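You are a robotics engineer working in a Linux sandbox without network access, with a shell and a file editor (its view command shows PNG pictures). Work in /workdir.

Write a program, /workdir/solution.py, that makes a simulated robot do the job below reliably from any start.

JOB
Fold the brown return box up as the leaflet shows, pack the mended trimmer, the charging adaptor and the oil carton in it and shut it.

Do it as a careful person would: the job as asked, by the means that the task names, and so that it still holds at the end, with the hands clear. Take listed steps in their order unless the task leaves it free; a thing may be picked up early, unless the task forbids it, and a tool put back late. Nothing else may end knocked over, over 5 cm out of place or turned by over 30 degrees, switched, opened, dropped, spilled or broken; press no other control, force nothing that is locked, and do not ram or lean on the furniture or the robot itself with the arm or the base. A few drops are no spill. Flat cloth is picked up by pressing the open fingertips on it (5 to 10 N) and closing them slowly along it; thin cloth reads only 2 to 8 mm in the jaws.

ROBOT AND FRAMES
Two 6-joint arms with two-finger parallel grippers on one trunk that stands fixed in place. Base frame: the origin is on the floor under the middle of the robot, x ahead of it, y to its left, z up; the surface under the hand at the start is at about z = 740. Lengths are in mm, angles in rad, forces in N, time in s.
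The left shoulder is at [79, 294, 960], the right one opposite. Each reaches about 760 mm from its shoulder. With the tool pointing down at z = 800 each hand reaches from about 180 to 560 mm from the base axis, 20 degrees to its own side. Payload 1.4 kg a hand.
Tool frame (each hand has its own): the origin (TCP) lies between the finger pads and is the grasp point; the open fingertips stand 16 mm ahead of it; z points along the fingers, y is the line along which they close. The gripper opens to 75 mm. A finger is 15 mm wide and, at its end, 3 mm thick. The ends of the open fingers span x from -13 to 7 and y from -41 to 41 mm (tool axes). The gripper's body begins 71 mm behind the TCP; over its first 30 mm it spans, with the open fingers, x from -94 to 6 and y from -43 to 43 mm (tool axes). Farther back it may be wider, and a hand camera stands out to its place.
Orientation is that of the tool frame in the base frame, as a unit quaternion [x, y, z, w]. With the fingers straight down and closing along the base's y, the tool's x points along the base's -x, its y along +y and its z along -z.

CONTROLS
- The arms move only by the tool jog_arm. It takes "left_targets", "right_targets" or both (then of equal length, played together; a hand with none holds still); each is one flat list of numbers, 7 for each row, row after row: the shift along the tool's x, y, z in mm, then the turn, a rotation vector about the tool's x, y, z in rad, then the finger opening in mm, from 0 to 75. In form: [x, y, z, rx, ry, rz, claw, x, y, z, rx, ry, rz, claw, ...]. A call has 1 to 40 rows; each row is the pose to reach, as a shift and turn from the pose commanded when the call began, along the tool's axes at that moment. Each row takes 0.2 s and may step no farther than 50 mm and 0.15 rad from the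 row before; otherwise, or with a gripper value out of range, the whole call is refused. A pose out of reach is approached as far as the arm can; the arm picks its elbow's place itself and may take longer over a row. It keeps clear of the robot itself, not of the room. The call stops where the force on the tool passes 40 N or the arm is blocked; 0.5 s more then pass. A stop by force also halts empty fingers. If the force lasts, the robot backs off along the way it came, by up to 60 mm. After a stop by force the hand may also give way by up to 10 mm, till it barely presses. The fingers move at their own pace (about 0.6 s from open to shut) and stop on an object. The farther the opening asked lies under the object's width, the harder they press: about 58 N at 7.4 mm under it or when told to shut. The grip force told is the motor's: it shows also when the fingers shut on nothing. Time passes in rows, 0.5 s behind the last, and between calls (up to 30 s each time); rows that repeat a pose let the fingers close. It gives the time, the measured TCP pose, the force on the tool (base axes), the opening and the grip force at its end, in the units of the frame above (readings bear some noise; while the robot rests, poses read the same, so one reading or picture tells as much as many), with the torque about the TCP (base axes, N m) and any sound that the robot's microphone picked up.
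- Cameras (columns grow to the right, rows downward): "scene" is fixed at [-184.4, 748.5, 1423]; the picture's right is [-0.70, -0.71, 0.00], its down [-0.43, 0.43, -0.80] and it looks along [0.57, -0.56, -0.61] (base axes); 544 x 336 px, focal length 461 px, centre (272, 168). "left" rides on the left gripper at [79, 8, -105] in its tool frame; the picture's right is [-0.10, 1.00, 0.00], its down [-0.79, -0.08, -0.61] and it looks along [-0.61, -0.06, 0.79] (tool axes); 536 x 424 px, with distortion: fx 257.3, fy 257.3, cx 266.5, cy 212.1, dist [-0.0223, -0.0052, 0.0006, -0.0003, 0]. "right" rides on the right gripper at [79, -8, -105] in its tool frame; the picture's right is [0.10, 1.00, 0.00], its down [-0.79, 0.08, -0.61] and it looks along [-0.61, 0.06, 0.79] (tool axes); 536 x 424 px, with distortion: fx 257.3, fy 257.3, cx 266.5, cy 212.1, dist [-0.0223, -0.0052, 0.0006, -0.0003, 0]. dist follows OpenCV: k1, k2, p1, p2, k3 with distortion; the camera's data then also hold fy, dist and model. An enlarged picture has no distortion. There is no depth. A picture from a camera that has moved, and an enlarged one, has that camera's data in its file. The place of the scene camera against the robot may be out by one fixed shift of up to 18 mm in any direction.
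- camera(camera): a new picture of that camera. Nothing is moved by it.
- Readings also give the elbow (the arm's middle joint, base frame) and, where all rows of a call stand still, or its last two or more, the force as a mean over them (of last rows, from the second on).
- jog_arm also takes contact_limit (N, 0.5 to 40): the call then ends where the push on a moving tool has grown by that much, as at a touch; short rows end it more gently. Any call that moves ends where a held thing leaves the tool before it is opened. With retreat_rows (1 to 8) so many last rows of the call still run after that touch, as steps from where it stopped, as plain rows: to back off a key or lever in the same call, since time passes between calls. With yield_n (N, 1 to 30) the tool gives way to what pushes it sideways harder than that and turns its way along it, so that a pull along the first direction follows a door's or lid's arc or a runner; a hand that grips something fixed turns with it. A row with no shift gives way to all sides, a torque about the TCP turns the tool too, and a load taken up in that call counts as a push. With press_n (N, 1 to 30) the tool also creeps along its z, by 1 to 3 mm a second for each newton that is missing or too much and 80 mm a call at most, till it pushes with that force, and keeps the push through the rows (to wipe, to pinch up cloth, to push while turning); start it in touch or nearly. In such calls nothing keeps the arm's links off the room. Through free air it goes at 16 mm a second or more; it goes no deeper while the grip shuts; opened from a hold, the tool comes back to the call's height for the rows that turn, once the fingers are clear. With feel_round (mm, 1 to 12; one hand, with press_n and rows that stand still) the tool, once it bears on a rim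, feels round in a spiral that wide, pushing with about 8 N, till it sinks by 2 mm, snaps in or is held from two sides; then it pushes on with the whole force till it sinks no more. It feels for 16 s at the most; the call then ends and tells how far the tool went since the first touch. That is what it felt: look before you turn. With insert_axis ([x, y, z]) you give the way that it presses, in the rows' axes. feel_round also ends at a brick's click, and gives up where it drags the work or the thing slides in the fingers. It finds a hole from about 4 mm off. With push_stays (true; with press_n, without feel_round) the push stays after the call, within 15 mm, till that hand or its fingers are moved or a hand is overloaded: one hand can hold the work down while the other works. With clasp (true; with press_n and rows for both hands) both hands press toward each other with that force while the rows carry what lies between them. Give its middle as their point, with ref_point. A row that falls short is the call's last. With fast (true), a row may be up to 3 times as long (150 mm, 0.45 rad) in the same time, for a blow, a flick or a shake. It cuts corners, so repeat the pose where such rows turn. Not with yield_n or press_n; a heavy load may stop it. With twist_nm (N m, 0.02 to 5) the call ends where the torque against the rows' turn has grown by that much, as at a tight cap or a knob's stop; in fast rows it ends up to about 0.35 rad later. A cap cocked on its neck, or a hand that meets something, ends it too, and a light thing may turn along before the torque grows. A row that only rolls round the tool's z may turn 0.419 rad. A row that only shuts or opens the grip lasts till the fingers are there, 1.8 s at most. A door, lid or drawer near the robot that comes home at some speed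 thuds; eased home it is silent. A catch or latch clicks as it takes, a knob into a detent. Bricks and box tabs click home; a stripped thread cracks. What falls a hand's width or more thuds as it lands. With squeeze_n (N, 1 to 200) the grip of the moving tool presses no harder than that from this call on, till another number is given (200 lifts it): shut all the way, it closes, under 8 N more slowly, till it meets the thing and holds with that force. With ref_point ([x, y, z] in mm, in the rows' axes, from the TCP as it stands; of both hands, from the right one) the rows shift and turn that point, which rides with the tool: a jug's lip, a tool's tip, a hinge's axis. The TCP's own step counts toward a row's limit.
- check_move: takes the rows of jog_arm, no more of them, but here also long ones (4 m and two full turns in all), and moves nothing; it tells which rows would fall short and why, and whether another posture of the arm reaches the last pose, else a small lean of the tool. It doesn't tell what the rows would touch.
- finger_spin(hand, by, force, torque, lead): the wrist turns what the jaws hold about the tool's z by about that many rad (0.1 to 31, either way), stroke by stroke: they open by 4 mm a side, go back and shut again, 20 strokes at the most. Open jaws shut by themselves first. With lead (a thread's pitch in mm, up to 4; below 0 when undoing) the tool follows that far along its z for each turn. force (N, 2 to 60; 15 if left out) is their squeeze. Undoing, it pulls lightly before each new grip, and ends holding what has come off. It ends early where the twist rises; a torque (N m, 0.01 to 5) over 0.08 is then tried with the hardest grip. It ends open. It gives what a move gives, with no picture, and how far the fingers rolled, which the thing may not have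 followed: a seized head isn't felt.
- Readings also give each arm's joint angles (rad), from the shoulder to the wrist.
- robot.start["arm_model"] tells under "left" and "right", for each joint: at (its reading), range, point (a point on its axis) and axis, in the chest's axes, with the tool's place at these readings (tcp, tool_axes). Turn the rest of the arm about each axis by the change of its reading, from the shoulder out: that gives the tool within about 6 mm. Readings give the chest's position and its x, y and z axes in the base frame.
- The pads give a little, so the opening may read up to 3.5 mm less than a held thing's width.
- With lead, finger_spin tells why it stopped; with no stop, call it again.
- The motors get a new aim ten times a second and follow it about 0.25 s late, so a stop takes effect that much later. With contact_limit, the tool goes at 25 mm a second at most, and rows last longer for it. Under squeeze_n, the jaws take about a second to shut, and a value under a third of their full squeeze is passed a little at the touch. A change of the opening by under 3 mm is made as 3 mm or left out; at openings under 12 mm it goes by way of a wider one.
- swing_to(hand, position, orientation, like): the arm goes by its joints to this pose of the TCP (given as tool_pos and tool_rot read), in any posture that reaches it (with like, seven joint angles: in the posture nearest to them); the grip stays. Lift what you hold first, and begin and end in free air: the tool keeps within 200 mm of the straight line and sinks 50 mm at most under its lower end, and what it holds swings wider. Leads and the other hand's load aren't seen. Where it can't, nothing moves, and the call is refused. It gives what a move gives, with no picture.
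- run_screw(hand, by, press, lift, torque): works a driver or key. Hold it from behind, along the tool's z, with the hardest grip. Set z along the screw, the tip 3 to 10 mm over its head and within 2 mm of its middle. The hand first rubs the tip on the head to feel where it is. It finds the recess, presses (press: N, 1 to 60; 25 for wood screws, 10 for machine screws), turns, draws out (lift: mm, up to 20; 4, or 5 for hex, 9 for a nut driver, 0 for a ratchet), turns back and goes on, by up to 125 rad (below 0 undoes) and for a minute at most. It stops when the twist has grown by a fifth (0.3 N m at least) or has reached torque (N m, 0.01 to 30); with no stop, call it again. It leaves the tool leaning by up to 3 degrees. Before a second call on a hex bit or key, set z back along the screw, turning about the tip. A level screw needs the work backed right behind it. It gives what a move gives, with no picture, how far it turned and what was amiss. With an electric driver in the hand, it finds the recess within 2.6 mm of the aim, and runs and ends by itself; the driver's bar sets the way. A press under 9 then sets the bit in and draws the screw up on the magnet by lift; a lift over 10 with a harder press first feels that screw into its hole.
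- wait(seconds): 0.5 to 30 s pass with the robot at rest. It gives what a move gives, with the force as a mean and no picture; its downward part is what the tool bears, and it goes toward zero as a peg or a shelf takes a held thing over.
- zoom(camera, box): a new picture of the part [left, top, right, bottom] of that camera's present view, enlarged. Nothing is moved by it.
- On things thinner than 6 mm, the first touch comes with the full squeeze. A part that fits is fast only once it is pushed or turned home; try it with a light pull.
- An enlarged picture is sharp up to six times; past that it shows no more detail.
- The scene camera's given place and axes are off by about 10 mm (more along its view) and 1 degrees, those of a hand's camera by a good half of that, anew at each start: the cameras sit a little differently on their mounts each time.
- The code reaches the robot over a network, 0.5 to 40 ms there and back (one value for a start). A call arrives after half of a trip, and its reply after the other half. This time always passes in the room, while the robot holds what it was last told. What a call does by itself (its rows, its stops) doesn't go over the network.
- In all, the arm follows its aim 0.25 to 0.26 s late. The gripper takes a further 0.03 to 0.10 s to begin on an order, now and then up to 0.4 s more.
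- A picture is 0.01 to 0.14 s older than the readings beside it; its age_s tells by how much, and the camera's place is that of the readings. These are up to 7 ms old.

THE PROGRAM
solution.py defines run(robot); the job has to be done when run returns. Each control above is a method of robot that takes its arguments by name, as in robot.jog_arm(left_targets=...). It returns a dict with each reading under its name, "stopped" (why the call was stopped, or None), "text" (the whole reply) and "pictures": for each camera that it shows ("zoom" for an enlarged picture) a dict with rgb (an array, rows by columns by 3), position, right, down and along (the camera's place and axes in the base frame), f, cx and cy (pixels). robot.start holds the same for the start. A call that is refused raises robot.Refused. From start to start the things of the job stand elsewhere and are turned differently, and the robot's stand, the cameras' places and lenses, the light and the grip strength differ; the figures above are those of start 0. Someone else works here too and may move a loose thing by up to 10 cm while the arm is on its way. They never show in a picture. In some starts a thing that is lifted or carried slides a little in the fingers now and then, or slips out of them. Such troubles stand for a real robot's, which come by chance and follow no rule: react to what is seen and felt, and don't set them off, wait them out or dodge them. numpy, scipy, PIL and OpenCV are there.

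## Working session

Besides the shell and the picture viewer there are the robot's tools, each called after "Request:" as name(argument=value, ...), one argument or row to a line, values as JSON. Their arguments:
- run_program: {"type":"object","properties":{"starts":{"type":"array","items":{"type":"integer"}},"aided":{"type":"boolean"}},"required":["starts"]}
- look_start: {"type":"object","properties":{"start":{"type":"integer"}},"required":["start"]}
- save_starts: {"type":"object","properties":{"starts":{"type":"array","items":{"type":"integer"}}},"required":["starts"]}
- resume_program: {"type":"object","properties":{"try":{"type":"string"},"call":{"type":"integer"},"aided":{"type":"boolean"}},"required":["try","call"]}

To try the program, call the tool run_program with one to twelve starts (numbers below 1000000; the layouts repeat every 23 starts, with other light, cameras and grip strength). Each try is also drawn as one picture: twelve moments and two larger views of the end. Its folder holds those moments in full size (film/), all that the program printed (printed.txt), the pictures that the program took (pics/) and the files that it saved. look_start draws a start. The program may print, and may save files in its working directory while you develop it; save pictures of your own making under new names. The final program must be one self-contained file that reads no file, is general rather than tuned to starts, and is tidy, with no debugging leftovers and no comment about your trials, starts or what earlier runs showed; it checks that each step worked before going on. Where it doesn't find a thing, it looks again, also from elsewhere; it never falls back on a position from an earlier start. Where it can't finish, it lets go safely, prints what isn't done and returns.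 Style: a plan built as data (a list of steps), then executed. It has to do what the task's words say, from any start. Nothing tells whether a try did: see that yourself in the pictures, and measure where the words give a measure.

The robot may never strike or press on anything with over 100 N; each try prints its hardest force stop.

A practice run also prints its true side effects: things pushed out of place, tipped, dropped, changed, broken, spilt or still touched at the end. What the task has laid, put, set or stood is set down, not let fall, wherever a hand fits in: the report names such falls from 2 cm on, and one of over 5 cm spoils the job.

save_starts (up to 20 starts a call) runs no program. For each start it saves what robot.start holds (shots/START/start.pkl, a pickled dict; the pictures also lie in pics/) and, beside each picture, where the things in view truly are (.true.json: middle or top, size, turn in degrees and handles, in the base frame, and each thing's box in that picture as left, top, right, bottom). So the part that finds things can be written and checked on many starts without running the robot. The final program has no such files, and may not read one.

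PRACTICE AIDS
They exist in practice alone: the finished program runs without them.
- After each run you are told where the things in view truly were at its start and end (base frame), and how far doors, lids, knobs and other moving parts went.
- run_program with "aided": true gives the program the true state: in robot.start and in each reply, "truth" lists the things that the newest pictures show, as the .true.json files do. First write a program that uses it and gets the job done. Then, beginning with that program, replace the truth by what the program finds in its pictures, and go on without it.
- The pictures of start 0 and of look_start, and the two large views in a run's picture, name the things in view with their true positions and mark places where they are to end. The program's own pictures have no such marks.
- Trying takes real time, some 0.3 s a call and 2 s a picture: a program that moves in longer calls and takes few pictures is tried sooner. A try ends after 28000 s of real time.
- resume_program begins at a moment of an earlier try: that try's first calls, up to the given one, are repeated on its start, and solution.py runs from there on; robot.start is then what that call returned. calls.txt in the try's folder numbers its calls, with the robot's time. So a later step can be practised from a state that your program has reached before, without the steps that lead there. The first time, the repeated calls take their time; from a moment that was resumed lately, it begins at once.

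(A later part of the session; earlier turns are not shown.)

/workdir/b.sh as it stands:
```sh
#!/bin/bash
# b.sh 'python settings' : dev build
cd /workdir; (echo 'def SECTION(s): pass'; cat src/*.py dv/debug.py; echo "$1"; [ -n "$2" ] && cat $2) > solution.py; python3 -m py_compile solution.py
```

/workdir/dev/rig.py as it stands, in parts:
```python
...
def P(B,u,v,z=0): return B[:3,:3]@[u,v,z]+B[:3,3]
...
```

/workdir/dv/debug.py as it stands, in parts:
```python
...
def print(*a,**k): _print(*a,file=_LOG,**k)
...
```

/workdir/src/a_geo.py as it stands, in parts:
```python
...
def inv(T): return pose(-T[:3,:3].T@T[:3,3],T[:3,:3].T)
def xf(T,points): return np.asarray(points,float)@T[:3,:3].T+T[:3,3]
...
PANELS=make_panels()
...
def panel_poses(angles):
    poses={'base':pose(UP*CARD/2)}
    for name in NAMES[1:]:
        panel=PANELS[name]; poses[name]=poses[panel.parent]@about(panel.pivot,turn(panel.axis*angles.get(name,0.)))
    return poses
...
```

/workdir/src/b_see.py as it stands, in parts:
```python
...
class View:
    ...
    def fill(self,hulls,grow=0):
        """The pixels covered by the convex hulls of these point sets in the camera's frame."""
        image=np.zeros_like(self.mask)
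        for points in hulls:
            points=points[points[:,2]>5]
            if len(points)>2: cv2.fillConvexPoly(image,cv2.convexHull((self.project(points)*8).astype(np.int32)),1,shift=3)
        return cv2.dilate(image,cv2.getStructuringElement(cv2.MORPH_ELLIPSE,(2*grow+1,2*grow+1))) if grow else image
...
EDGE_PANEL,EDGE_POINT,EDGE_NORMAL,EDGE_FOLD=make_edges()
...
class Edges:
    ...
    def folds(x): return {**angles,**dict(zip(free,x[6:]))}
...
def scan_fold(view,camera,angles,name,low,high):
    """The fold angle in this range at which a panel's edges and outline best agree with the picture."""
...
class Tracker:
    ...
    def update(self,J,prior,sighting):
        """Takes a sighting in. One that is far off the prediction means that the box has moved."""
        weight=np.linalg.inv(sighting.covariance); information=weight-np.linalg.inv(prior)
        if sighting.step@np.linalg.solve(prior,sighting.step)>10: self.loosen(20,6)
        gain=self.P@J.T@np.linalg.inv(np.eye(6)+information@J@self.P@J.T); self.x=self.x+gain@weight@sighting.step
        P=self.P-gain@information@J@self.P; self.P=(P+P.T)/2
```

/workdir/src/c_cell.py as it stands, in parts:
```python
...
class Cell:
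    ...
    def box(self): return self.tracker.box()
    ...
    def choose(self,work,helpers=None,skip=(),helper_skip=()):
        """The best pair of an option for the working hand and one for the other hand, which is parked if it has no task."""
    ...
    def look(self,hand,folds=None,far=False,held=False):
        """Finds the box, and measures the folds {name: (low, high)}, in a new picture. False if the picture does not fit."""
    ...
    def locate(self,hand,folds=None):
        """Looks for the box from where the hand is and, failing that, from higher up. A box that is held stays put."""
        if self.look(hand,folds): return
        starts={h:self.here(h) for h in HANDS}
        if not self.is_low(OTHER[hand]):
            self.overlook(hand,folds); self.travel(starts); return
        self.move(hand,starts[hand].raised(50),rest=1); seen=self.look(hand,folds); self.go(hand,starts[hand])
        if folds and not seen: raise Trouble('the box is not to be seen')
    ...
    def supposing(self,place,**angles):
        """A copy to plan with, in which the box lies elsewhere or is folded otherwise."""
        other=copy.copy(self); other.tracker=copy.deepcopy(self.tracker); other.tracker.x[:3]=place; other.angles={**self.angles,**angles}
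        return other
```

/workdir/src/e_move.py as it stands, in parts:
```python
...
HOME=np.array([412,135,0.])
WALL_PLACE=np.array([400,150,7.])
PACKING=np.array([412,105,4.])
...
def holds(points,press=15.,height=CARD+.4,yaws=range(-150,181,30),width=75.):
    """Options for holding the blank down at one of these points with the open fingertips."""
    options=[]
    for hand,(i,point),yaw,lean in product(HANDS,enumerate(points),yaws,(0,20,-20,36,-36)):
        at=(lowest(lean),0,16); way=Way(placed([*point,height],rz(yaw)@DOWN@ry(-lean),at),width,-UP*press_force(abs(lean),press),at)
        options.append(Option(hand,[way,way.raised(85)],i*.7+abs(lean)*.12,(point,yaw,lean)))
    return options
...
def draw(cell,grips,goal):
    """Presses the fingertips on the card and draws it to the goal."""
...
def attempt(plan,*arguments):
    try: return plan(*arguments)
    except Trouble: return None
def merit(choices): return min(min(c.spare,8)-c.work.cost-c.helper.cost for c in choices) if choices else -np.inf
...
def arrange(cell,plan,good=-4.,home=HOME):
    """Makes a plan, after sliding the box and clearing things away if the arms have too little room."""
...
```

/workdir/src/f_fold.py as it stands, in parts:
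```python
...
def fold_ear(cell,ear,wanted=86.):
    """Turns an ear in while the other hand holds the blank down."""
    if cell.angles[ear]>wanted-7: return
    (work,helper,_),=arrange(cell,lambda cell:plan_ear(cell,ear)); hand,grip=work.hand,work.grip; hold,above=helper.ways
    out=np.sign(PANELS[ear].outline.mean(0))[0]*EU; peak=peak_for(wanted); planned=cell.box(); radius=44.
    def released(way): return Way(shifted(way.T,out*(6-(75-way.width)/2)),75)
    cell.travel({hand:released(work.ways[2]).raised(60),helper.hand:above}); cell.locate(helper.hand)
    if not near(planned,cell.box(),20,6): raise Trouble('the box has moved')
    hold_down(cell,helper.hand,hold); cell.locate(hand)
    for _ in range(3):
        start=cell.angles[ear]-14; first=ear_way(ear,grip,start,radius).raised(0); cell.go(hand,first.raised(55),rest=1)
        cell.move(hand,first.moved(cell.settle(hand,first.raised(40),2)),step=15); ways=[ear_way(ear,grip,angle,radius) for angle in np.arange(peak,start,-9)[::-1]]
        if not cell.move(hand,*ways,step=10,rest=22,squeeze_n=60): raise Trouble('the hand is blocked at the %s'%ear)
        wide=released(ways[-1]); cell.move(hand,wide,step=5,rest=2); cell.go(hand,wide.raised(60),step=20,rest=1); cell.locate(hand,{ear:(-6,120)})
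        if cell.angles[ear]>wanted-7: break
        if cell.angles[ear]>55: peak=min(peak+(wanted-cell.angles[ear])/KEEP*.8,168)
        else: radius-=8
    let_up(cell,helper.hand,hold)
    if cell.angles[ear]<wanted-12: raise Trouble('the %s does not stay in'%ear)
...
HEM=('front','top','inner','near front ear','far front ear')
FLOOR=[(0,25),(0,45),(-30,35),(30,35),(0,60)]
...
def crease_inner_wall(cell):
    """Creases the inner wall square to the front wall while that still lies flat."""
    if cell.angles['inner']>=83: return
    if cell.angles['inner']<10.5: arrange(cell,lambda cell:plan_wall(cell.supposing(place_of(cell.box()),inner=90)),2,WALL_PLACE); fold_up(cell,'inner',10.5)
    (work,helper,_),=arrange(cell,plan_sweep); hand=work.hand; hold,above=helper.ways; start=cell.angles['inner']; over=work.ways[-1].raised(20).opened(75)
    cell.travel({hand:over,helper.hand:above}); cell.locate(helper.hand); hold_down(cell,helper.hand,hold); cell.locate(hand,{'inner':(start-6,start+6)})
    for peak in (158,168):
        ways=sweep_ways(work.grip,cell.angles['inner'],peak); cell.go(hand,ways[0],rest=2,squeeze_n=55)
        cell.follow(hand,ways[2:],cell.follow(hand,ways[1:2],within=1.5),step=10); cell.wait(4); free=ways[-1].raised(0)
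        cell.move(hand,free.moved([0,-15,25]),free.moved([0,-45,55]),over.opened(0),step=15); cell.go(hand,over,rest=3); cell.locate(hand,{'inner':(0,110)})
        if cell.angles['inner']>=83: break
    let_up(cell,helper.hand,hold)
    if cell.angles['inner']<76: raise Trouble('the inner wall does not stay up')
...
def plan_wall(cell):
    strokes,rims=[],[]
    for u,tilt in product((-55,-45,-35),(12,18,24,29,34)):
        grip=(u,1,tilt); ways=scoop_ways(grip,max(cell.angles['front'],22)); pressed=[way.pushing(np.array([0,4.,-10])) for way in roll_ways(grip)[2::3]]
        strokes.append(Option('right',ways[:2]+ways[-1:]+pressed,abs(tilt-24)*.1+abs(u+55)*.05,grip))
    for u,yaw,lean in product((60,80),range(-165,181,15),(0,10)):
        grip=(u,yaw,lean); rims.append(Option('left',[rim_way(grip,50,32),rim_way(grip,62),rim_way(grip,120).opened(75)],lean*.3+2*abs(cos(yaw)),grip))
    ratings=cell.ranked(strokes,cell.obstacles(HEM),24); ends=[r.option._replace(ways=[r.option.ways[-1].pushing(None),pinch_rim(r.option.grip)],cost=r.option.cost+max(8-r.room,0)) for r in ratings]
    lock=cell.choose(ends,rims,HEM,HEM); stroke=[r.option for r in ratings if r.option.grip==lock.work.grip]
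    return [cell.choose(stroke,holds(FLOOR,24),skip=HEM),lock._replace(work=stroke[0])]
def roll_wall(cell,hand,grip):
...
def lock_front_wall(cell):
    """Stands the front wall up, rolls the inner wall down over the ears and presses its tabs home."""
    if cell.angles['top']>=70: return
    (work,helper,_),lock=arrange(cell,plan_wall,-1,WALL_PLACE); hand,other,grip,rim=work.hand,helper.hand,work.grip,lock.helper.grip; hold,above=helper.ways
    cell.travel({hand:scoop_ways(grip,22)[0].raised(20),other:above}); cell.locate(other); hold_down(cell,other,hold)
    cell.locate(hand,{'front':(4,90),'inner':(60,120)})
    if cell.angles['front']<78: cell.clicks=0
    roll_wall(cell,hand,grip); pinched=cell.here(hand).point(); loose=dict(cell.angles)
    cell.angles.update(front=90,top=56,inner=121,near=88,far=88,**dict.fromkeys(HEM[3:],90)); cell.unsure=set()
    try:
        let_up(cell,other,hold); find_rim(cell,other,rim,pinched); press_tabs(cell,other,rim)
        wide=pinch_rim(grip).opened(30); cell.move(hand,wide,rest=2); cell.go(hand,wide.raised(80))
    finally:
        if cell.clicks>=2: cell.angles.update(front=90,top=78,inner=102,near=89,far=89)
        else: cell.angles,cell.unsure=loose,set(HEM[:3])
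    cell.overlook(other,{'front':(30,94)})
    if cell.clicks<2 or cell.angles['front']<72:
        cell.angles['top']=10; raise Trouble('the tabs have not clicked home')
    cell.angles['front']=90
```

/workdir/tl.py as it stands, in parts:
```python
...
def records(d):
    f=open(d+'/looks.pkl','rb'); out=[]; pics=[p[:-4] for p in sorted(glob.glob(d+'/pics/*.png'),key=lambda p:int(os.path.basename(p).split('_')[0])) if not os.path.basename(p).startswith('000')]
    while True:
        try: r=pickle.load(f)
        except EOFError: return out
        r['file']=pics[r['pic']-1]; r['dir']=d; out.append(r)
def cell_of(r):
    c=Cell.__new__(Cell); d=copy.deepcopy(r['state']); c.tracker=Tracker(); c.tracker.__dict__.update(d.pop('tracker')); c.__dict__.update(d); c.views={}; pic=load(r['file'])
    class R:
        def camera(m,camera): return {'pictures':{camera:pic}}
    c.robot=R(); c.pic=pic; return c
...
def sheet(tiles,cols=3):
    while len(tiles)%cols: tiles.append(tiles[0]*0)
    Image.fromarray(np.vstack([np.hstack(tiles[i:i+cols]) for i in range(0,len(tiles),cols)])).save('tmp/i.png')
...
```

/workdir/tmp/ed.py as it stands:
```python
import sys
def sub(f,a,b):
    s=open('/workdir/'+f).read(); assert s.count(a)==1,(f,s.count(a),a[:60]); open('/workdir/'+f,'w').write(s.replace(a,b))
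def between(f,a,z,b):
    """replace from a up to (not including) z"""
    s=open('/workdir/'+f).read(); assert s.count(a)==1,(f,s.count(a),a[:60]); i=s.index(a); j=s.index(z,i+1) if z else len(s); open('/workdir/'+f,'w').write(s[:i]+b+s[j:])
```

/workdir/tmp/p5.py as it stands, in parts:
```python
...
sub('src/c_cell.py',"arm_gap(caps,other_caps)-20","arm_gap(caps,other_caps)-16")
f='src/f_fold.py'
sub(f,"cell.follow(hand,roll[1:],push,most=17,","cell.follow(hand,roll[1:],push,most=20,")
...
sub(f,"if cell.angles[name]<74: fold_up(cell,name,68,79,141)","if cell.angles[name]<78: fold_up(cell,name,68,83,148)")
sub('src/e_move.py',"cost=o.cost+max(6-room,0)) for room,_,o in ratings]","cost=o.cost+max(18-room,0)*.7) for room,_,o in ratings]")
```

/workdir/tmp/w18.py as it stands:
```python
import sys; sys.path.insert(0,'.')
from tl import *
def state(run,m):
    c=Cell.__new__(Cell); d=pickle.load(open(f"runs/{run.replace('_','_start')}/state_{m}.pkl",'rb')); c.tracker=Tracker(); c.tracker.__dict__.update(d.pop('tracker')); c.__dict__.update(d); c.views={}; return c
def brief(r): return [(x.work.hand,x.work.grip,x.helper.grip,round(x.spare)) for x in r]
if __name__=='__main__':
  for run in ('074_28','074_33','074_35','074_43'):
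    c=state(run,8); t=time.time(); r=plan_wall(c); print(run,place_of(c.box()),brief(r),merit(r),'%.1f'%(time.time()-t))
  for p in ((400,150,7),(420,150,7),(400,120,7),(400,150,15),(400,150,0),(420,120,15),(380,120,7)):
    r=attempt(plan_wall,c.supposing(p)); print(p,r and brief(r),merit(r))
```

View /workdir/tmp/i.png

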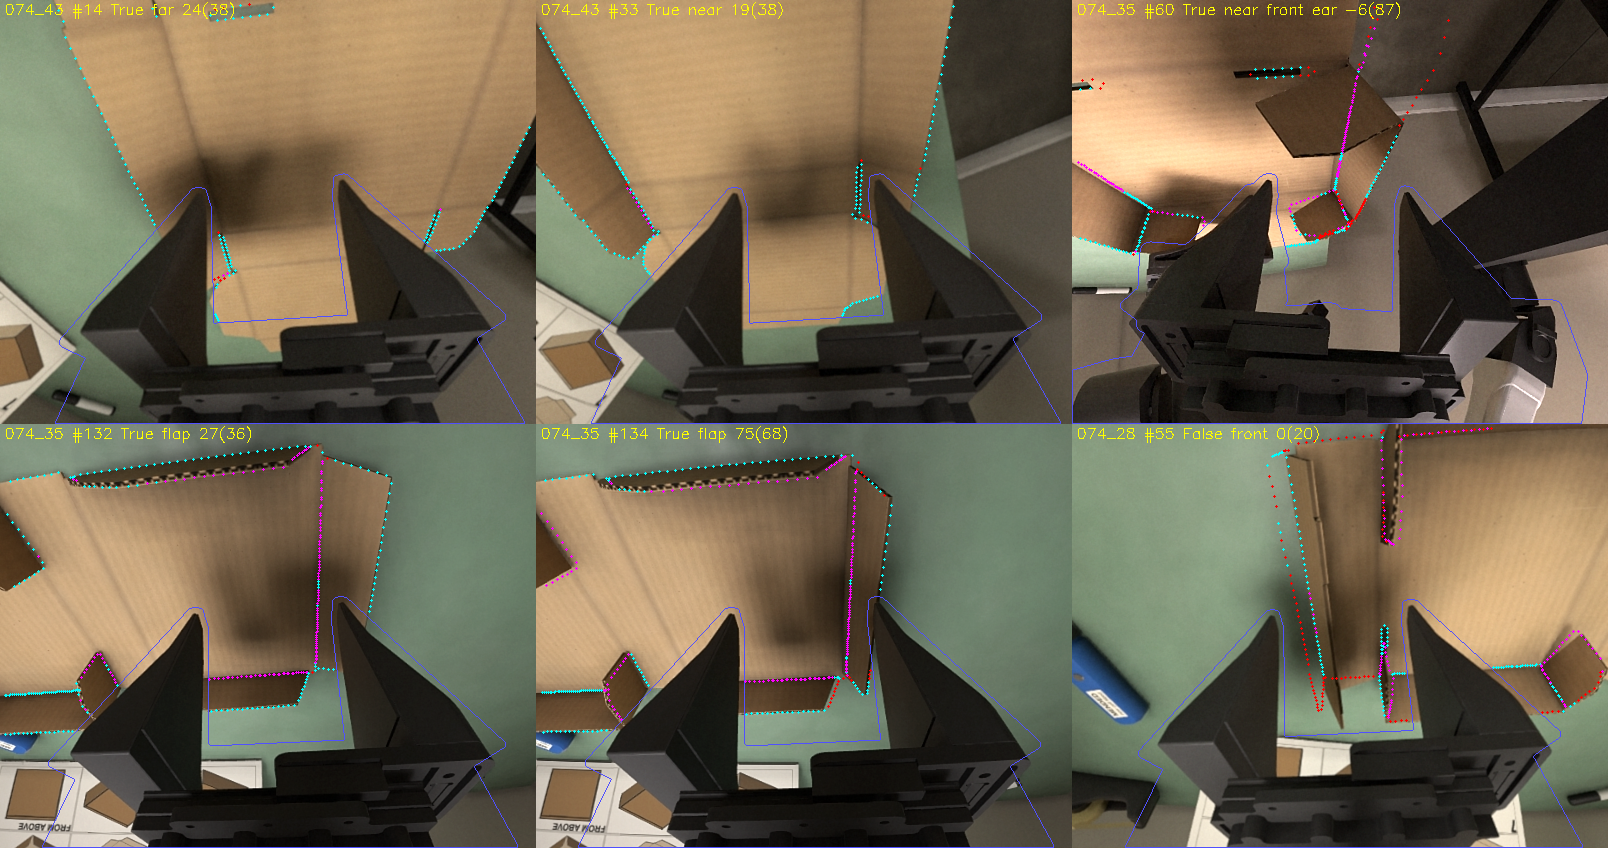

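```bash
cd /workdir; cat > tmp/p6.py <<'E'
from ed import *
f='src/f_fold.py'
sub(f,"abs(tilt-24)*.1+abs(u+55)*.05","abs(tilt-24)*.2+abs(u+55)*.05")
sub(f,"    return [cell.choose(stroke,holds(FLOOR,24),skip=HEM),","    firm=[o._replace(cost=o.cost*.7+abs(o.grip[2])*.15) for o in holds(FLOOR+[(0,75),(30,60)],24,yaws=range(-165,181,15))]\n    return [cell.choose(stroke,firm,skip=HEM),")
sub(f,"cell.locate(hand,{ear:(-6,120)})\n","cell.locate(hand,{ear:(-6,120)})\n        if cell.angles[ear]<55:\n            cell.angles[ear]=wanted; cell.locate(hand,{PANELS[ear].parent:(52,94),ear:(-6,120)})\n")
E
PYTHONPATH=tmp python3 tmp/p6.py; cat > tmp/w19.py <<'E'
import sys; sys.path.insert(0,'.'); sys.path.insert(0,'tmp')
from w18 import *
R={r['pic']:r for r in records('runs/074_start35') if 'hand' in r}
for p in (60,61):
    r=R[p]; c=cell_of(r); c.angles['near front ear']=86; print(c.look('right',{'near':(52,94),'near front ear':(-6,120)}),c.angles['near'],c.angles['near front ear'],r['known']['near'],r['known']['near front ear'])
c=state('074_43',8); c.leaflet=c.leaflet+[60,0,0]; c.items={}
def one(p):
    r=attempt(plan_wall,c.supposing(p)); return p,round(merit(r),1),r and (r[0].work.grip,r[0].helper.grip,round(r[0].spare),r[1].helper.grip,round(r[1].spare))
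from multiprocessing import Pool
with Pool(2) as P: out=P.map(one,list(product((380,400,420,440),(120,150,180),(0,7,15,23))))
for o in sorted(out,key=lambda o:-o[1])[:16]: print(o)
print([o[:2] for o in sorted(out,key=lambda o:-o[1])[16:]])
E
time python3 tmp/w19.py
```

```text
True 64.57914936731747 1.4906457597547262 63.9 86.9
True 83.02900249090315 -6.0 75.1 92.2
((380, 120, 15), 0.9, ((-55, 1, 24), ((0, 75), 30, 20), 8, (80, 45, 0), 12))
((380, 150, 15), 0.9, ((-55, 1, 24), ((0, 75), 30, 20), 10, (80, 45, 0), 13))
((380, 180, 15), 0.9, ((-55, 1, 24), ((0, 75), 30, 20), 8, (80, 45, 0), 9))
((380, 120, 23), -0.1, ((-55, 1, 29), ((0, 75), 15, 20), 13, (80, 45, 0), 14))
((380, 150, 23), -0.1, ((-55, 1, 29), ((0, 75), 30, 20), 16, (80, 45, 0), 14))
((380, 180, 23), -0.1, ((-55, 1, 29), ((0, 75), 30, 20), 17, (80, 45, 0), 14))
((400, 120, 15), -0.1, ((-55, 1, 29), ((0, 75), 30, 20), 16, (80, 60, 0), 6))
((400, 180, 15), -0.1, ((-55, 1, 29), ((0, 75), 15, 20), 13, (80, 45, 0), 14))
((400, 180, 23), -0.1, ((-55, 1, 29), ((0, 75), 30, 20), 17, (80, 45, 0), 14))
((440, 180, 23), np.float64(-0.2), ((-55, 1, 29), ((0, 75), 30, 20), 17, (80, 75, 0), 1))
((400, 150, 15), -1.1, ((-55, 1, 34), ((0, 75), 0, 20), 11, (80, 60, 0), 14))
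((420, 150, 7), -1.1, ((-55, 1, 34), ((0, 75), 0, 20), 15, (80, 75, 0), 8))
((420, 150, 15), -1.1, ((-55, 1, 34), ((0, 75), 15, 20), 19, (80, 75, 0), 9))
((420, 180, 7), -1.1, ((-55, 1, 34), ((0, 75), 0, 20), 13, (80, 75, 0), 10))
((420, 180, 15), -1.1, ((-55, 1, 34), ((0, 75), 15, 20), 19, (80, 75, 0), 10))
((400, 120, 23), -1.6, ((-55, 1, 34), ((30, 60), -135, 20), 21, (80, 60, 0), 11))
[((400, 150, 23), -1.6), ((420, 150, 23), -1.6), ((420, 180, 23), -1.6), ((400, 150, 7), np.float64(-1.9)), ((400, 120, 7), np.float64(-2.0)), ((420, 120, 15), np.float64(-2.2)), ((440, 180, 15), np.float64(-2.2)), ((400, 180, 7), np.float64(-3.6)), ((380, 120, 7), np.float64(-4.1)), ((420, 150, 0), np.float64(-4.2)), ((440, 180, 7), np.float64(-4.9)), ((440, 180, 0), np.float64(-5.4)), ((400, 120, 0), np.float64(-6.3)), ((380, 150, 7), np.float64(-6.5)), ((420, 120, 7), np.float64(-7.1)), ((420, 180, 0), np.float64(-7.4)), ((420, 120, 23), np.float64(-7.7)), ((440, 150, 23), np.float64(-7.7)), ((440, 150, 0), np.float64(-7.8)), ((440, 150, 15), np.float64(-7.8)), ((440, 120, 15), np.float64(-7.9)), ((380, 180, 7), np.float64(-9.2)), ((420, 120, 0), np.float64(-9.4)), ((440, 150, 7), np.float64(-10.5)), ((400, 150, 0), np.float64(-10.6)), ((400, 180, 0), np.float64(-13.3)), ((380, 120, 0), np.float64(-13.4)), ((380, 150, 0), np.float64(-14.4)), ((380, 180, 0), -inf), ((440, 120, 0), -inf), ((440, 120, 7), -inf), ((440, 120, 23), -inf)]
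real	0m53.561s
user	1m31.315s
sys	0m0.182s
```

```bash
cd /workdir; cat > tmp/p7.py <<'E'
from ed import *
f='src/f_fold.py'
sub(f,"o.cost*.7+abs(o.grip[2])*.15","o.cost*.6+abs(o.grip[2])*.1")
sub(f,"inner=90)),2,WALL_PLACE)","inner=90)),0,WALL_PLACE)")
sub(f,"arrange(cell,plan_wall,-1,WALL_PLACE)","arrange(cell,plan_wall,-3,WALL_PLACE)")
sub('src/e_move.py',"WALL_PLACE=np.array([400,150,7.])","WALL_PLACE=np.array([392,150,14.])")
E
PYTHONPATH=tmp python3 tmp/p7.py; cat > tmp/w19.py <<'E'
import sys; sys.path.insert(0,'.'); sys.path.insert(0,'tmp')
from w18 import *
R={r['pic']:r for r in records('runs/074_start35') if 'hand' in r}; tiles=[]
for p in (60,61):
    r=R[p]; c=cell_of(r); c.angles['near front ear']=86; print(c.look('right',{'near':(52,94),'near front ear':(-6,120)}),c.angles['near'],c.angles['near front ear'],r['known']['near'],r['known']['near front ear'])
    tiles.append(draw(c,'right',{**c.angles,**r['known']})); v=c.views['right']; tiles.append(np.repeat(((v.card+1)*127).astype(np.uint8)[...,None],3,2))
    c=cell_of(r); c.angles.update(r['known']); c.look('right'); tiles.append(draw(c,'right'))
sheet(tiles)
E
python3 tmp/w19.py
```

```text
True 64.57914936731747 1.4906457597547262 63.9 86.9
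True 83.02900249090315 -6.0 75.1 92.2
```

View /workdir/tmp/i.png

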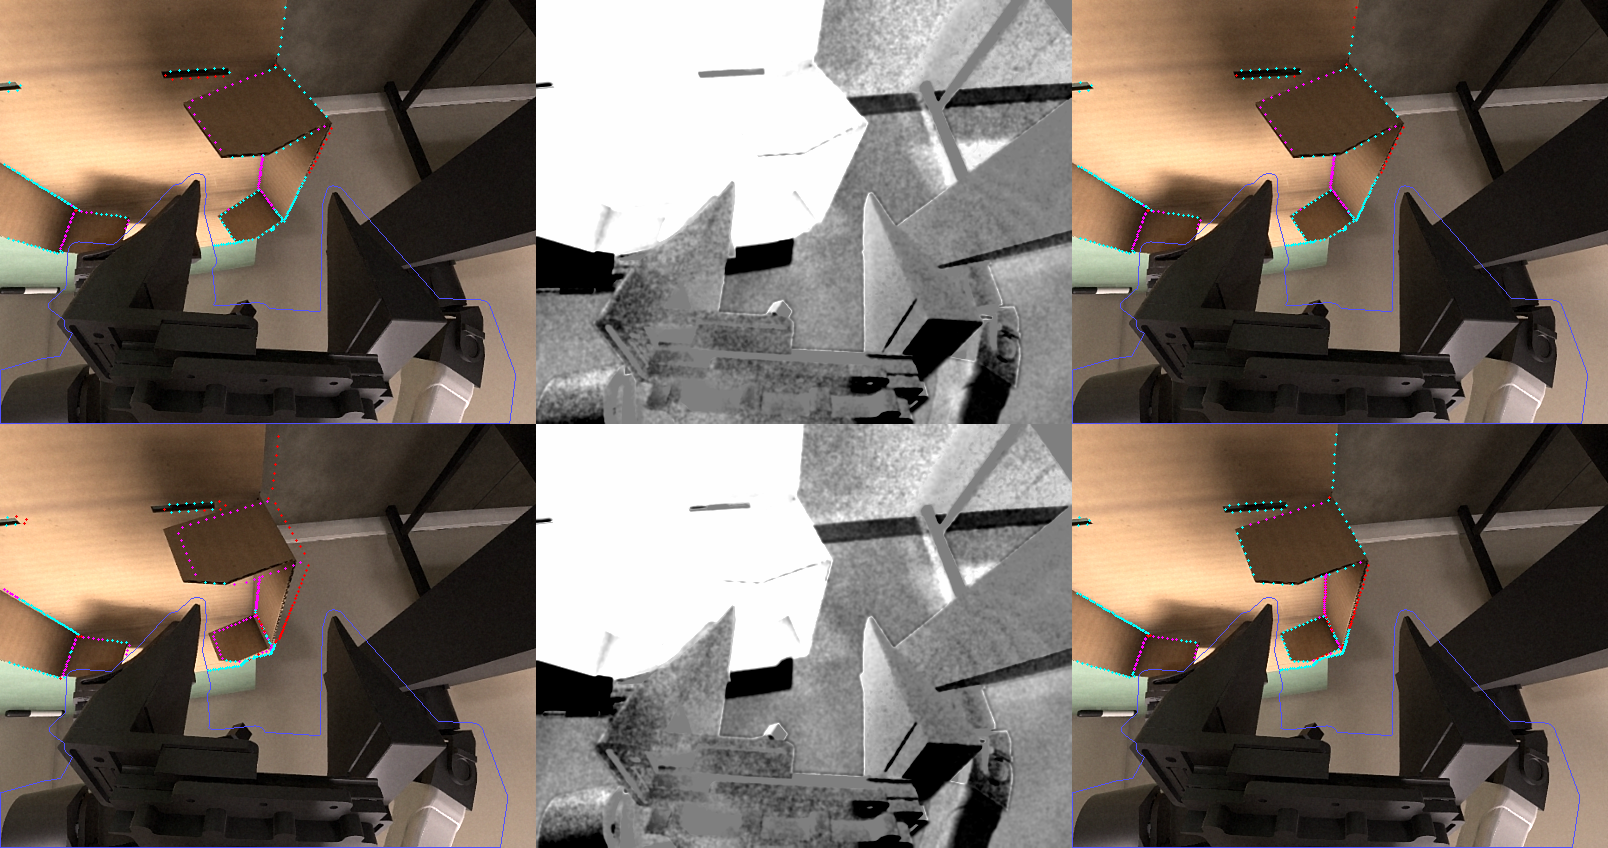

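```bash
cd /workdir; cat > tmp/w20.py <<'E'
import sys; sys.path.insert(0,'.')
from tl import *
import tl
def one(r):
    c=cell_of(r); h=r['hand']; folds=r['folds']
    if not c.look(h,folds,r['far'],r.get('held',False)): return None
    v=c.views[h]; cam=inv(c.box())@c.camera(h); name=list(folds)[0]
    if name not in r['seen']: return None
    rgb=np.asarray(c.pic['rgb'],np.float32); soft=cv2.GaussianBlur(rgb/np.exp(np.float32([v.cast[0],0,v.cast[1]])),(0,0),1.)+3; ch=soft@np.float32([1,-.3,-.7])/soft[...,1]
    out=[]
    for mid,w in ((.22,.12),(.30,.10),(.36,.08)):
        v.card=np.clip((ch-mid)/w,-1,1)*v.lit; out.append(scan_fold(v,cam,c.angles,name,*folds[name])-r['seen'][name])
    T=inv(cam); P=panel_poses(c.angles); m=v.fill([xf(T@P['base'],EDGE_POINT[EDGE_PANEL==0]*.8)])&(v.mask==0)
    return r['dir'][5:],r['pic'],name,out,np.percentile(ch[m>0],(5,50)) if m.any() else np.array([np.nan]*2)
R=[r for d in ('074_start28','074_start33','074_start35','074_start43','073_start7') for r in records('runs/'+d) if r.get('folds')]
from multiprocessing import Pool
with Pool(2) as P: O=[o for o in P.map(one,R) if o]
E_=np.abs([o[3] for o in O]); print(len(O),(E_>4).sum(0),(E_>8).sum(0),np.median(E_,0))
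np.set_printoptions(precision=2)
for o in O:
    if np.abs(o[3]).max()>5: print(o[0],o[1],o[2],np.round(o[3]))
for d in {o[0] for o in O}: print(d,np.nanmedian([o[4] for o in O if o[0]==d],0))
E
time python3 tmp/w20.py
```

```text
multiprocessing.pool.RemoteTraceback: 
"""
Traceback (most recent call last):
  File "/workdir/tmp/w20.py", line 6, in one
    if not c.look(h,folds,r['far'],r.get('held',False)): return None
           ~~~~~~^^^^^^^^^^^^^^^^^^^^^^^^^^^^^^^^^^^^^^
  File "src/c_cell.py", line 208, in look
    folds=folds or {}; self.view(hand); self.tracker.loosen(2,.5); unknown={n for name in folds for n in family(name)}; names=[n for n in NAMES if n not in unknown|self.unsure]
                                                                                                                                                                    ^^^^^^^^^^^
AttributeError: 'Cell' object has no attribute 'unsure'
"""

The above exception was the direct cause of the following exception:

Traceback (most recent call last):
  File "/workdir/tmp/w20.py", line 17, in <module>
    with Pool(2) as P: O=[o for o in P.map(one,R) if o]
                                     ~~~~~^^^^^^^
AttributeError: 'Cell' object has no attribute 'unsure'

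real	2m2.061s
user	3m32.077s
sys	0m1.122s
```

```bash
cd /workdir; sed -i 's/c.__dict__.update(d); c.views={}; pic=/c.unsure=set(); c.__dict__.update(d); c.views={}; pic=/' tl.py; ./b.sh 'LIMIT=2300'; cp -r src bak/src_077; timeout 100 python3 dry.py 5 | cut -c1-600; (nice -n 19 python3 tmp/w20.py > tmp/w20.out 2>&1 &)
```

```text
multiprocessing.pool.RemoteTraceback: 
"""
Traceback (most recent call last):
  File "/workdir/dry.py", line 68, in one
    m=Mock(s); m.leaflet=ENV[s]['leaflet']; c=Dry(m); print(s,'edge %d'%ENV[s]['table_edge'],place_of(trueB(s)),end='')
                         ~~~^^^
KeyError: 5
"""

The above exception was the direct cause of the following exception:

Traceback (most recent call last):
  File "/workdir/dry.py", line 79, in <module>
    for o in P.imap(one,[int(a) for a in sys.argv[1:] if a[0]!='-'] or sorted(ENV)): print(o,end='',flush=True)
             ~~~~~~^^^^^^^^^^^^^^^^^^^^^^^^^^^^^^^^^^^^^^^^^^^^^^^^^^^^^^^^^^^^^^^^
KeyError: 5
```

Request:
run_program(
  starts=[25,30,39,37],
  aided=true,
)

```text
start 25: the program ran to its end; ended at 1780 s after 1130 calls; force stops 0; side effects: none; picture: runs/077_start25/film.png
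truly, at the start (base frame, mm): brown return box middle [324.0, 239.0, 741.0], turned 31.0 degrees; mended trimmer middle [432.0, 9.0, 752.0], turned 18.0 degrees; brown return box inside top [323.0, 241.0, 743.0], turned 31.0 degrees; charging adaptor middle [265.0, -142.0, 752.0], turned -18.0 degrees; oil carton middle [284.0, -58.0, 752.0], turned -171.0 degrees; brown return box back wall middle [267.0, 336.0, 741.0], turned to -0.0 degrees (shut 90.0, open 0.0); brown return box front wall middle [381.0, 142.0, 741.0], turned to -0.0 degrees (shut 90.0, open 0.0); brown return box left side middle [215.0, 175.0, 741.0], turned to 0.0 degrees (shut 90.0, open 0.0); brown return box right side middle [434.0, 304.0, 741.0], turned to 0.0 degrees (shut 90.0, open 0.0); brown return box wall top middle [396.0, 117.0, 741.0], turned to -0.0 degrees (shut 90.0, open 0.0); brown return box right back ear middle [377.0, 400.0, 741.0], turned to 0.0 degrees (shut 90.0, open 0.0); brown return box left front ear middle [272.0, 78.0, 741.0], turned to -0.0 degrees (shut 90.0, open 0.0); brown return box inner wall middle [410.0, 93.0, 741.0], turned to -0.0 degrees (shut 90.0, open 0.0); brown return box right front ear middle [491.0, 207.0, 741.0], turned to -0.0 degrees (shut 90.0, open 0.0); brown return box lid middle [213.0, 428.0, 741.0], turned to -0.0 degrees (shut 90.0, open 0.0); brown return box right lid wing middle [312.0, 490.0, 741.0], turned to 0.0 degrees (shut 90.0, open 0.0)
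truly, at the end (base frame, mm): brown return box middle [443.0, 123.0, 741.0], turned -11.0 degrees; charging adaptor middle [381.0, 143.0, 755.0], turned 82.0 degrees; brown return box left back ear middle [387.0, 218.0, 767.0], turned to 90.2 degrees (shut 90.0, open 0.0); brown return box back wall middle [459.0, 209.0, 767.0], turned to 87.8 degrees (shut 90.0, open 0.0); brown return box left lid wing middle [348.0, 144.0, 773.0], turned to 87.8 degrees (shut 90.0, open 0.0); brown return box left side middle [343.0, 142.0, 767.0], turned to 89.2 degrees (shut 90.0, open 0.0); brown return box lid middle [445.0, 130.0, 793.0], turned to 91.9 degrees (shut 90.0, open 0.0); brown return box wall top middle [428.0, 41.0, 793.0], turned to 74.4 degrees (shut 90.0, open 0.0); brown return box front wall middle [428.0, 38.0, 767.0], turned to 89.7 degrees (shut 90.0, open 0.0); brown return box lid flap middle [430.0, 49.0, 772.0], turned to 87.8 degrees (shut 90.0, open 0.0); brown return box right side middle [544.0, 105.0, 767.0], turned to 89.2 degrees (shut 90.0, open 0.0); leaflet middle [673.0, 215.0, 873.0], turned -100.0 degrees
truly, parts that move: brown return box back wall turns from 90 (shut) to 0 (open) degrees: -0 at the start, -1.2 to 90.5 on the way, 87.8 at the end; brown return box front wall turns from 90 (shut) to 0 (open) degrees: -0 at the start, -0.2 to 90.6 on the way, 89.7 at the end; brown return box left side turns from 90 (shut) to 0 (open) degrees: 0 at the start, 0 to 136.3 on the way, 89.2 at the end; brown return box right side turns from 90 (shut) to 0 (open) degrees: 0 at the start, 0 to 138.1 on the way, 89.2 at the end; brown return box wall top turns from 90 (shut) to 0 (open) degrees: -0 at the start, -0.7 to 79.8 on the way,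 74.4 at the end; brown return box right back ear turns from 90 (shut) to 0 (open) degrees: 0 at the start, -1.3 to 153.5 on the way, 89.4 at the end; brown return box left front ear turns from 90 (shut) to 0 (open) degrees: -0 at the start, -3.6 to 147.6 on the way, 89.6 at the end; brown return box inner wall turns from 90 (shut) to 0 (open) degrees: -0 at the start, -0 to 145.5 on the way, 104.5 at the end

start 30: the program ran to its end; ended at 1594 s after 941 calls; force stops 1, the hardest at 40 N; side effects: none; picture: runs/077_start30/film.png
truly, at the start (base frame, mm): brown return box middle [480.0, 190.0, 741.0], turned -10.0 degrees; mended trimmer middle [396.0, -81.0, 752.0], turned 8.0 degrees; brown return box inside top [480.0, 192.0, 743.0], turned -10.0 degrees; charging adaptor middle [456.0, -210.0, 752.0], turned 108.0 degrees; oil carton middle [506.0, -86.0, 752.0], turned -77.0 degrees; brown return box left front ear middle [336.0, 100.0, 741.0], turned to -0.0 degrees (shut 90.0, open 0.0); brown return box left side middle [354.0, 211.0, 741.0], turned to 0.0 degrees (shut 90.0, open 0.0); brown return box front wall middle [461.0, 79.0, 741.0], turned to -0.0 degrees (shut 90.0, open 0.0); brown return box wall top middle [456.0, 51.0, 741.0], turned to -0.0 degrees (shut 90.0, open 0.0); brown return box inner wall middle [452.0, 23.0, 741.0], turned to -0.0 degrees (shut 90.0, open 0.0); brown return box left back ear middle [373.0, 321.0, 741.0], turned to 0.0 degrees (shut 90.0, open 0.0); brown return box back wall middle [498.0, 301.0, 741.0], turned to -0.0 degrees (shut 90.0, open 0.0); brown return box right front ear middle [586.0, 58.0, 741.0], turned to -0.0 degrees (shut 90.0, open 0.0); brown return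 box right side middle [605.0, 169.0, 741.0], turned to 0.0 degrees (shut 90.0, open 0.0); brown return box left lid wing middle [401.0, 429.0, 741.0], turned to 0.0 degrees (shut 90.0, open 0.0); brown return box lid middle [516.0, 406.0, 741.0], turned to 0.0 degrees (shut 90.0, open 0.0)
truly, at the end (base frame, mm): brown return box middle [374.0, 70.0, 741.0], turned -4.0 degrees; mended trimmer middle [372.0, 72.0, 755.0], turned 85.0 degrees; brown return box inside top [374.0, 72.0, 743.0], turned -4.0 degrees; charging adaptor middle [316.0, 88.0, 755.0], turned 86.0 degrees; oil carton middle [428.0, 69.0, 755.0], turned 85.0 degrees; brown return box left back ear middle [308.0, 159.0, 767.0], turned to 89.5 degrees (shut 90.0, open 0.0); brown return box back wall middle [381.0, 157.0, 767.0], turned to 87.9 degrees (shut 90.0, open 0.0); brown return box wall top middle [368.0, -13.0, 793.0], turned to 76.5 degrees (shut 90.0, open 0.0); brown return box front wall middle [368.0, -17.0, 767.0], turned to 89.6 degrees (shut 90.0, open 0.0); brown return box left front ear middle [295.0, -8.0, 767.0], turned to 89.6 degrees (shut 90.0, open 0.0); brown return box inner wall middle [368.0, -9.0, 769.0], turned to 102.5 degrees (shut 90.0, open 0.0); brown return box lid flap middle [368.0, -5.0, 772.0], turned to 87.9 degrees (shut 90.0, open 0.0); brown return box right back ear middle [454.0, 148.0, 767.0], turned to 89.5 degrees (shut 90.0, open 0.0); brown return box left lid wing middle [279.0, 81.0, 773.0], turned to 92.5 degrees (shut 90.0, open 0.0); brown return box lid middle [375.0, 77.0, 793.0], turned to 91.8 degrees (shut 90.0, open 0.0); brown return box left side middle [273.0, 78.0, 767.0], turned to 89.2 degrees (shut 90.0, open 0.0)
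truly, parts that move: brown return box left front ear turns from 90 (shut) to 0 (open) degrees: -0 at the start, -1.3 to 147.8 on the way, 89.6 at the end; brown return box left side turns from 90 (shut) to 0 (open) degrees: 0 at the start, 0 to 134.9 on the way, 89.2 at the end; brown return box front wall turns from 90 (shut) to 0 (open) degrees: -0 at the start, -0.2 to 91.4 on the way, 89.6 at the end; brown return box wall top turns from 90 (shut) to 0 (open) degrees: -0 at the start, -0.6 to 79.8 on the way, 76.5 at the end; brown return box inner wall turns from 90 (shut) to 0 (open) degrees: -0 at the start, -0 to 149.5 on the way, 102.5 at the end; brown return box left back ear turns from 90 (shut) to 0 (open) degrees: 0 at the start, -1.3 to 143.6 on the way, 89.5 at the end; brown return box back wall turns from 90 (shut) to 0 (open) degrees: -0 at the start, -2.1 to 90.5 on the way, 87.9 at the end; brown return box right front ear turns from 90 (shut) to 0 (open) degrees: -0 at the start, -6.1 to 149.7 on the way, 89.6 at the end

start 39: the program ran to its end; ended at 919 s after 473 calls; force stops 0; side effects: none; picture: runs/077_start39/film.png
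truly, at the start (base frame, mm): brown return box middle [489.0, 90.0, 741.0], turned 7.0 degrees; mended trimmer middle [567.0, -153.0, 752.0], turned -156.0 degrees; brown return box inside top [489.0, 91.0, 743.0], turned 7.0 degrees; charging adaptor middle [694.0, -199.0, 752.0], turned 163.0 degrees; oil carton middle [436.0, -190.0, 752.0], turned -124.0 degrees; brown return box left side middle [363.0, 73.0, 741.0], turned to 0.0 degrees (shut 90.0, open 0.0); brown return box left front ear middle [378.0, -38.0, 741.0], turned to -0.0 degrees (shut 90.0, open 0.0); brown return box left back ear middle [349.0, 184.0, 741.0], turned to 0.0 degrees (shut 90.0, open 0.0); brown return box inner wall middle [511.0, -78.0, 741.0], turned to -0.0 degrees (shut 90.0, open 0.0); brown return box wall top middle [507.0, -50.0, 741.0], turned to -0.0 degrees (shut 90.0, open 0.0); brown return box front wall middle [504.0, -22.0, 741.0], turned to -0.0 degrees (shut 90.0, open 0.0); brown return box left lid wing middle [345.0, 295.0, 741.0], turned to 0.0 degrees (shut 90.0, open 0.0); brown return box back wall middle [475.0, 201.0, 741.0], turned to -0.0 degrees (shut 90.0, open 0.0); brown return box lid middle [461.0, 307.0, 741.0], turned to 0.0 degrees (shut 90.0, open 0.0); brown return box right front ear middle [630.0, -5.0, 741.0], turned to -0.0 degrees (shut 90.0, open 0.0); brown return box right side middle [615.0, 106.0, 741.0], turned to 0.0 degrees (shut 90.0, open 0.0)
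truly, at the end (base frame, mm): brown return box middle [410.0, 168.0, 741.0], turned -17.0 degrees; mended trimmer middle [567.0, -153.0, 752.0], turned -156.0 degrees; brown return box inside top [410.0, 170.0, 743.0], turned -17.0 degrees; charging adaptor middle [694.0, -199.0, 752.0], turned 163.0 degrees; oil carton middle [436.0, -190.0, 752.0], turned -124.0 degrees; brown return box left lid wing middle [363.0, 415.0, 742.0], turned to 0.2 degrees (shut 90.0, open 0.0); brown return box left back ear middle [357.0, 274.0, 774.0], turned to 85.8 degrees (shut 90.0, open 0.0); brown return box left side middle [306.0, 200.0, 766.0], turned to 73.4 degrees (shut 90.0, open 0.0); brown return box lid middle [474.0, 378.0, 741.0], turned to -0.0 degrees (shut 90.0, open 0.0); brown return box back wall middle [443.0, 275.0, 741.0], turned to 0.0 degrees (shut 90.0, open 0.0); brown return box lid flap middle [504.0, 476.0, 742.0], turned to 0.3 degrees (shut 90.0, open 0.0); brown return box right back ear middle [509.0, 227.0, 772.0], turned to 84.6 degrees (shut 90.0, open 0.0); brown return box left front ear middle [308.0, 114.0, 774.0], turned to 93.2 degrees (shut 90.0, open 0.0); brown return box inner wall middle [360.0, 6.0, 742.0], turned to -0.3 degrees (shut 90.0, open 0.0); brown return box right lid wing middle [587.0, 347.0, 742.0], turned to 0.3 degrees (shut 90.0, open 0.0); brown return box wall top middle [368.0, 33.0, 742.0], turned to 0.1 degrees (shut 90.0, open 0.0)
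truly, parts that move: brown return box left side turns from 90 (shut) to 0 (open) degrees: 0 at the start, 0 to 135.7 on the way, 73.4 at the end; brown return box left front ear turns from 90 (shut) to 0 (open) degrees: -0 at the start, -2.2 to 157.4 on the way, 93.2 at the end; brown return box left back ear turns from 90 (shut) to 0 (open) degrees: 0 at the start, -2.2 to 149.4 on the way, 85.8 at the end; brown return box inner wall turns from 90 (shut) to 0 (open) degrees: -0 at the start, -0.3 to -0 on the way, -0.3 at the end; brown return box wall top turns from 90 (shut) to 0 (open) degrees: -0 at the start, -0 to 1.6 on the way, 0.1 at the end; brown return box front wall turns from 90 (shut) to 0 (open) degrees: -0 at the start, -0.4 to 2.1 on the way, 0.1 at the end; brown return box left lid wing turns from 90 (shut) to 0 (open) degrees: 0 at the start, 0 to 0.3 on the way, 0.2 at the end; brown return box back wall turns from 90 (shut) to 0 (open) degrees: -0 at the start, -9.1 to 8.9 on the way, 0 at the end

start 37: the program ran to its end; ended at 2653 s after 1550 calls; force stops 2, the hardest at 40 N; side effects: none; picture: runs/077_start37/film.png
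truly, at the start (base frame, mm): brown return box middle [529.0, 60.0, 741.0], turned 29.0 degrees; mended trimmer middle [603.0, -262.0, 752.0], turned 80.0 degrees; brown return box inside top [528.0, 62.0, 743.0], turned 29.0 degrees; charging adaptor middle [473.0, -240.0, 752.0], turned 155.0 degrees; oil carton middle [362.0, -202.0, 752.0], turned -33.0 degrees; brown return box left back ear middle [364.0, 97.0, 741.0], turned to 0.0 degrees (shut 90.0, open 0.0); brown return box left side middle [417.0, -1.0, 741.0], turned to 0.0 degrees (shut 90.0, open 0.0); brown return box left lid wing middle [320.0, 200.0, 741.0], turned to 0.0 degrees (shut 90.0, open 0.0); brown return box left front ear middle [472.0, -99.0, 741.0], turned to -0.0 degrees (shut 90.0, open 0.0); brown return box back wall middle [475.0, 159.0, 741.0], turned to -0.0 degrees (shut 90.0, open 0.0); brown return box lid middle [424.0, 253.0, 741.0], turned to 0.0 degrees (shut 90.0, open 0.0); brown return box inner wall middle [610.0, -88.0, 741.0], turned to -0.0 degrees (shut 90.0, open 0.0); brown return box wall top middle [597.0, -63.0, 741.0], turned to -0.0 degrees (shut 90.0, open 0.0); brown return box front wall middle [583.0, -38.0, 741.0], turned to -0.0 degrees (shut 90.0, open 0.0); brown return box lid flap middle [374.0, 343.0, 741.0], turned to 0.0 degrees (shut 90.0, open 0.0); brown return box right back ear middle [587.0, 219.0, 741.0], turned to 0.0 degrees (shut 90.0, open 0.0)
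truly, at the end (base frame, mm): brown return box middle [341.0, 241.0, 742.0], turned -27.0 degrees; mended trimmer middle [603.0, -262.0, 752.0], turned 80.0 degrees; brown return box inside top [342.0, 242.0, 743.0], turned -27.0 degrees; charging adaptor middle [473.0, -240.0, 752.0], turned 155.0 degrees; oil carton middle [362.0, -202.0, 752.0], turned -33.0 degrees; brown return box left back ear middle [316.0, 353.0, 768.0], turned to 81.3 degrees (shut 90.0, open 0.0); brown return box left side middle [250.0, 288.0, 767.0], turned to 88.6 degrees (shut 90.0, open 0.0); brown return box left lid wing middle [342.0, 491.0, 750.0], turned to 25.5 degrees (shut 90.0, open 0.0); brown return box back wall middle [393.0, 341.0, 742.0], turned to -0.0 degrees (shut 90.0, open 0.0); brown return box lid middle [442.0, 435.0, 741.0], turned to 0.0 degrees (shut 90.0, open 0.0); brown return box right back ear middle [447.0, 284.0, 768.0], turned to 82.3 degrees (shut 90.0, open 0.0); brown return box left front ear middle [238.0, 200.0, 768.0], turned to 89.6 degrees (shut 90.0, open 0.0); brown return box wall top middle [303.0, 167.0, 793.0], turned to 76.1 degrees (shut 90.0, open 0.0); brown return box inner wall middle [304.0, 170.0, 769.0], turned to 102.8 degrees (shut 90.0, open 0.0); brown return box front wall middle [301.0, 164.0, 767.0], turned to 89.6 degrees (shut 90.0, open 0.0); brown return box right lid wing middle [533.0, 392.0, 761.0], turned to 80.7 degrees (shut 90.0, open 0.0)
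truly, parts that move: brown return box left back ear turns from 90 (shut) to 0 (open) degrees: 0 at the start, -1.9 to 143 on the way, 81.3 at the end; brown return box left side turns from 90 (shut) to 0 (open) degrees: 0 at the start, 0 to 135.3 on the way, 88.6 at the end; brown return box left lid wing turns from 90 (shut) to 0 (open) degrees: 0 at the start, 0 to 66.8 on the way, 25.5 at the end; brown return box left front ear turns from 90 (shut) to 0 (open) degrees: -0 at the start, -1.9 to 147.8 on the way, 89.6 at the end; brown return box back wall turns from 90 (shut) to 0 (open) degrees: -0 at the start, -1 to 0.2 on the way, -0 at the end; brown return box lid turns from 90 (shut) to 0 (open) degrees: 0 at the start, -0.2 to 0.8 on the way, 0 at the end; brown return box inner wall turns from 90 (shut) to 0 (open) degrees: -0 at the start, -0.2 to 147.8 on the way, 102.8 at the end; brown return box wall top turns from 90 (shut) to 0 (open) degrees: -0 at the start, -1 to 80.3 on the way, 76.1 at the end
```

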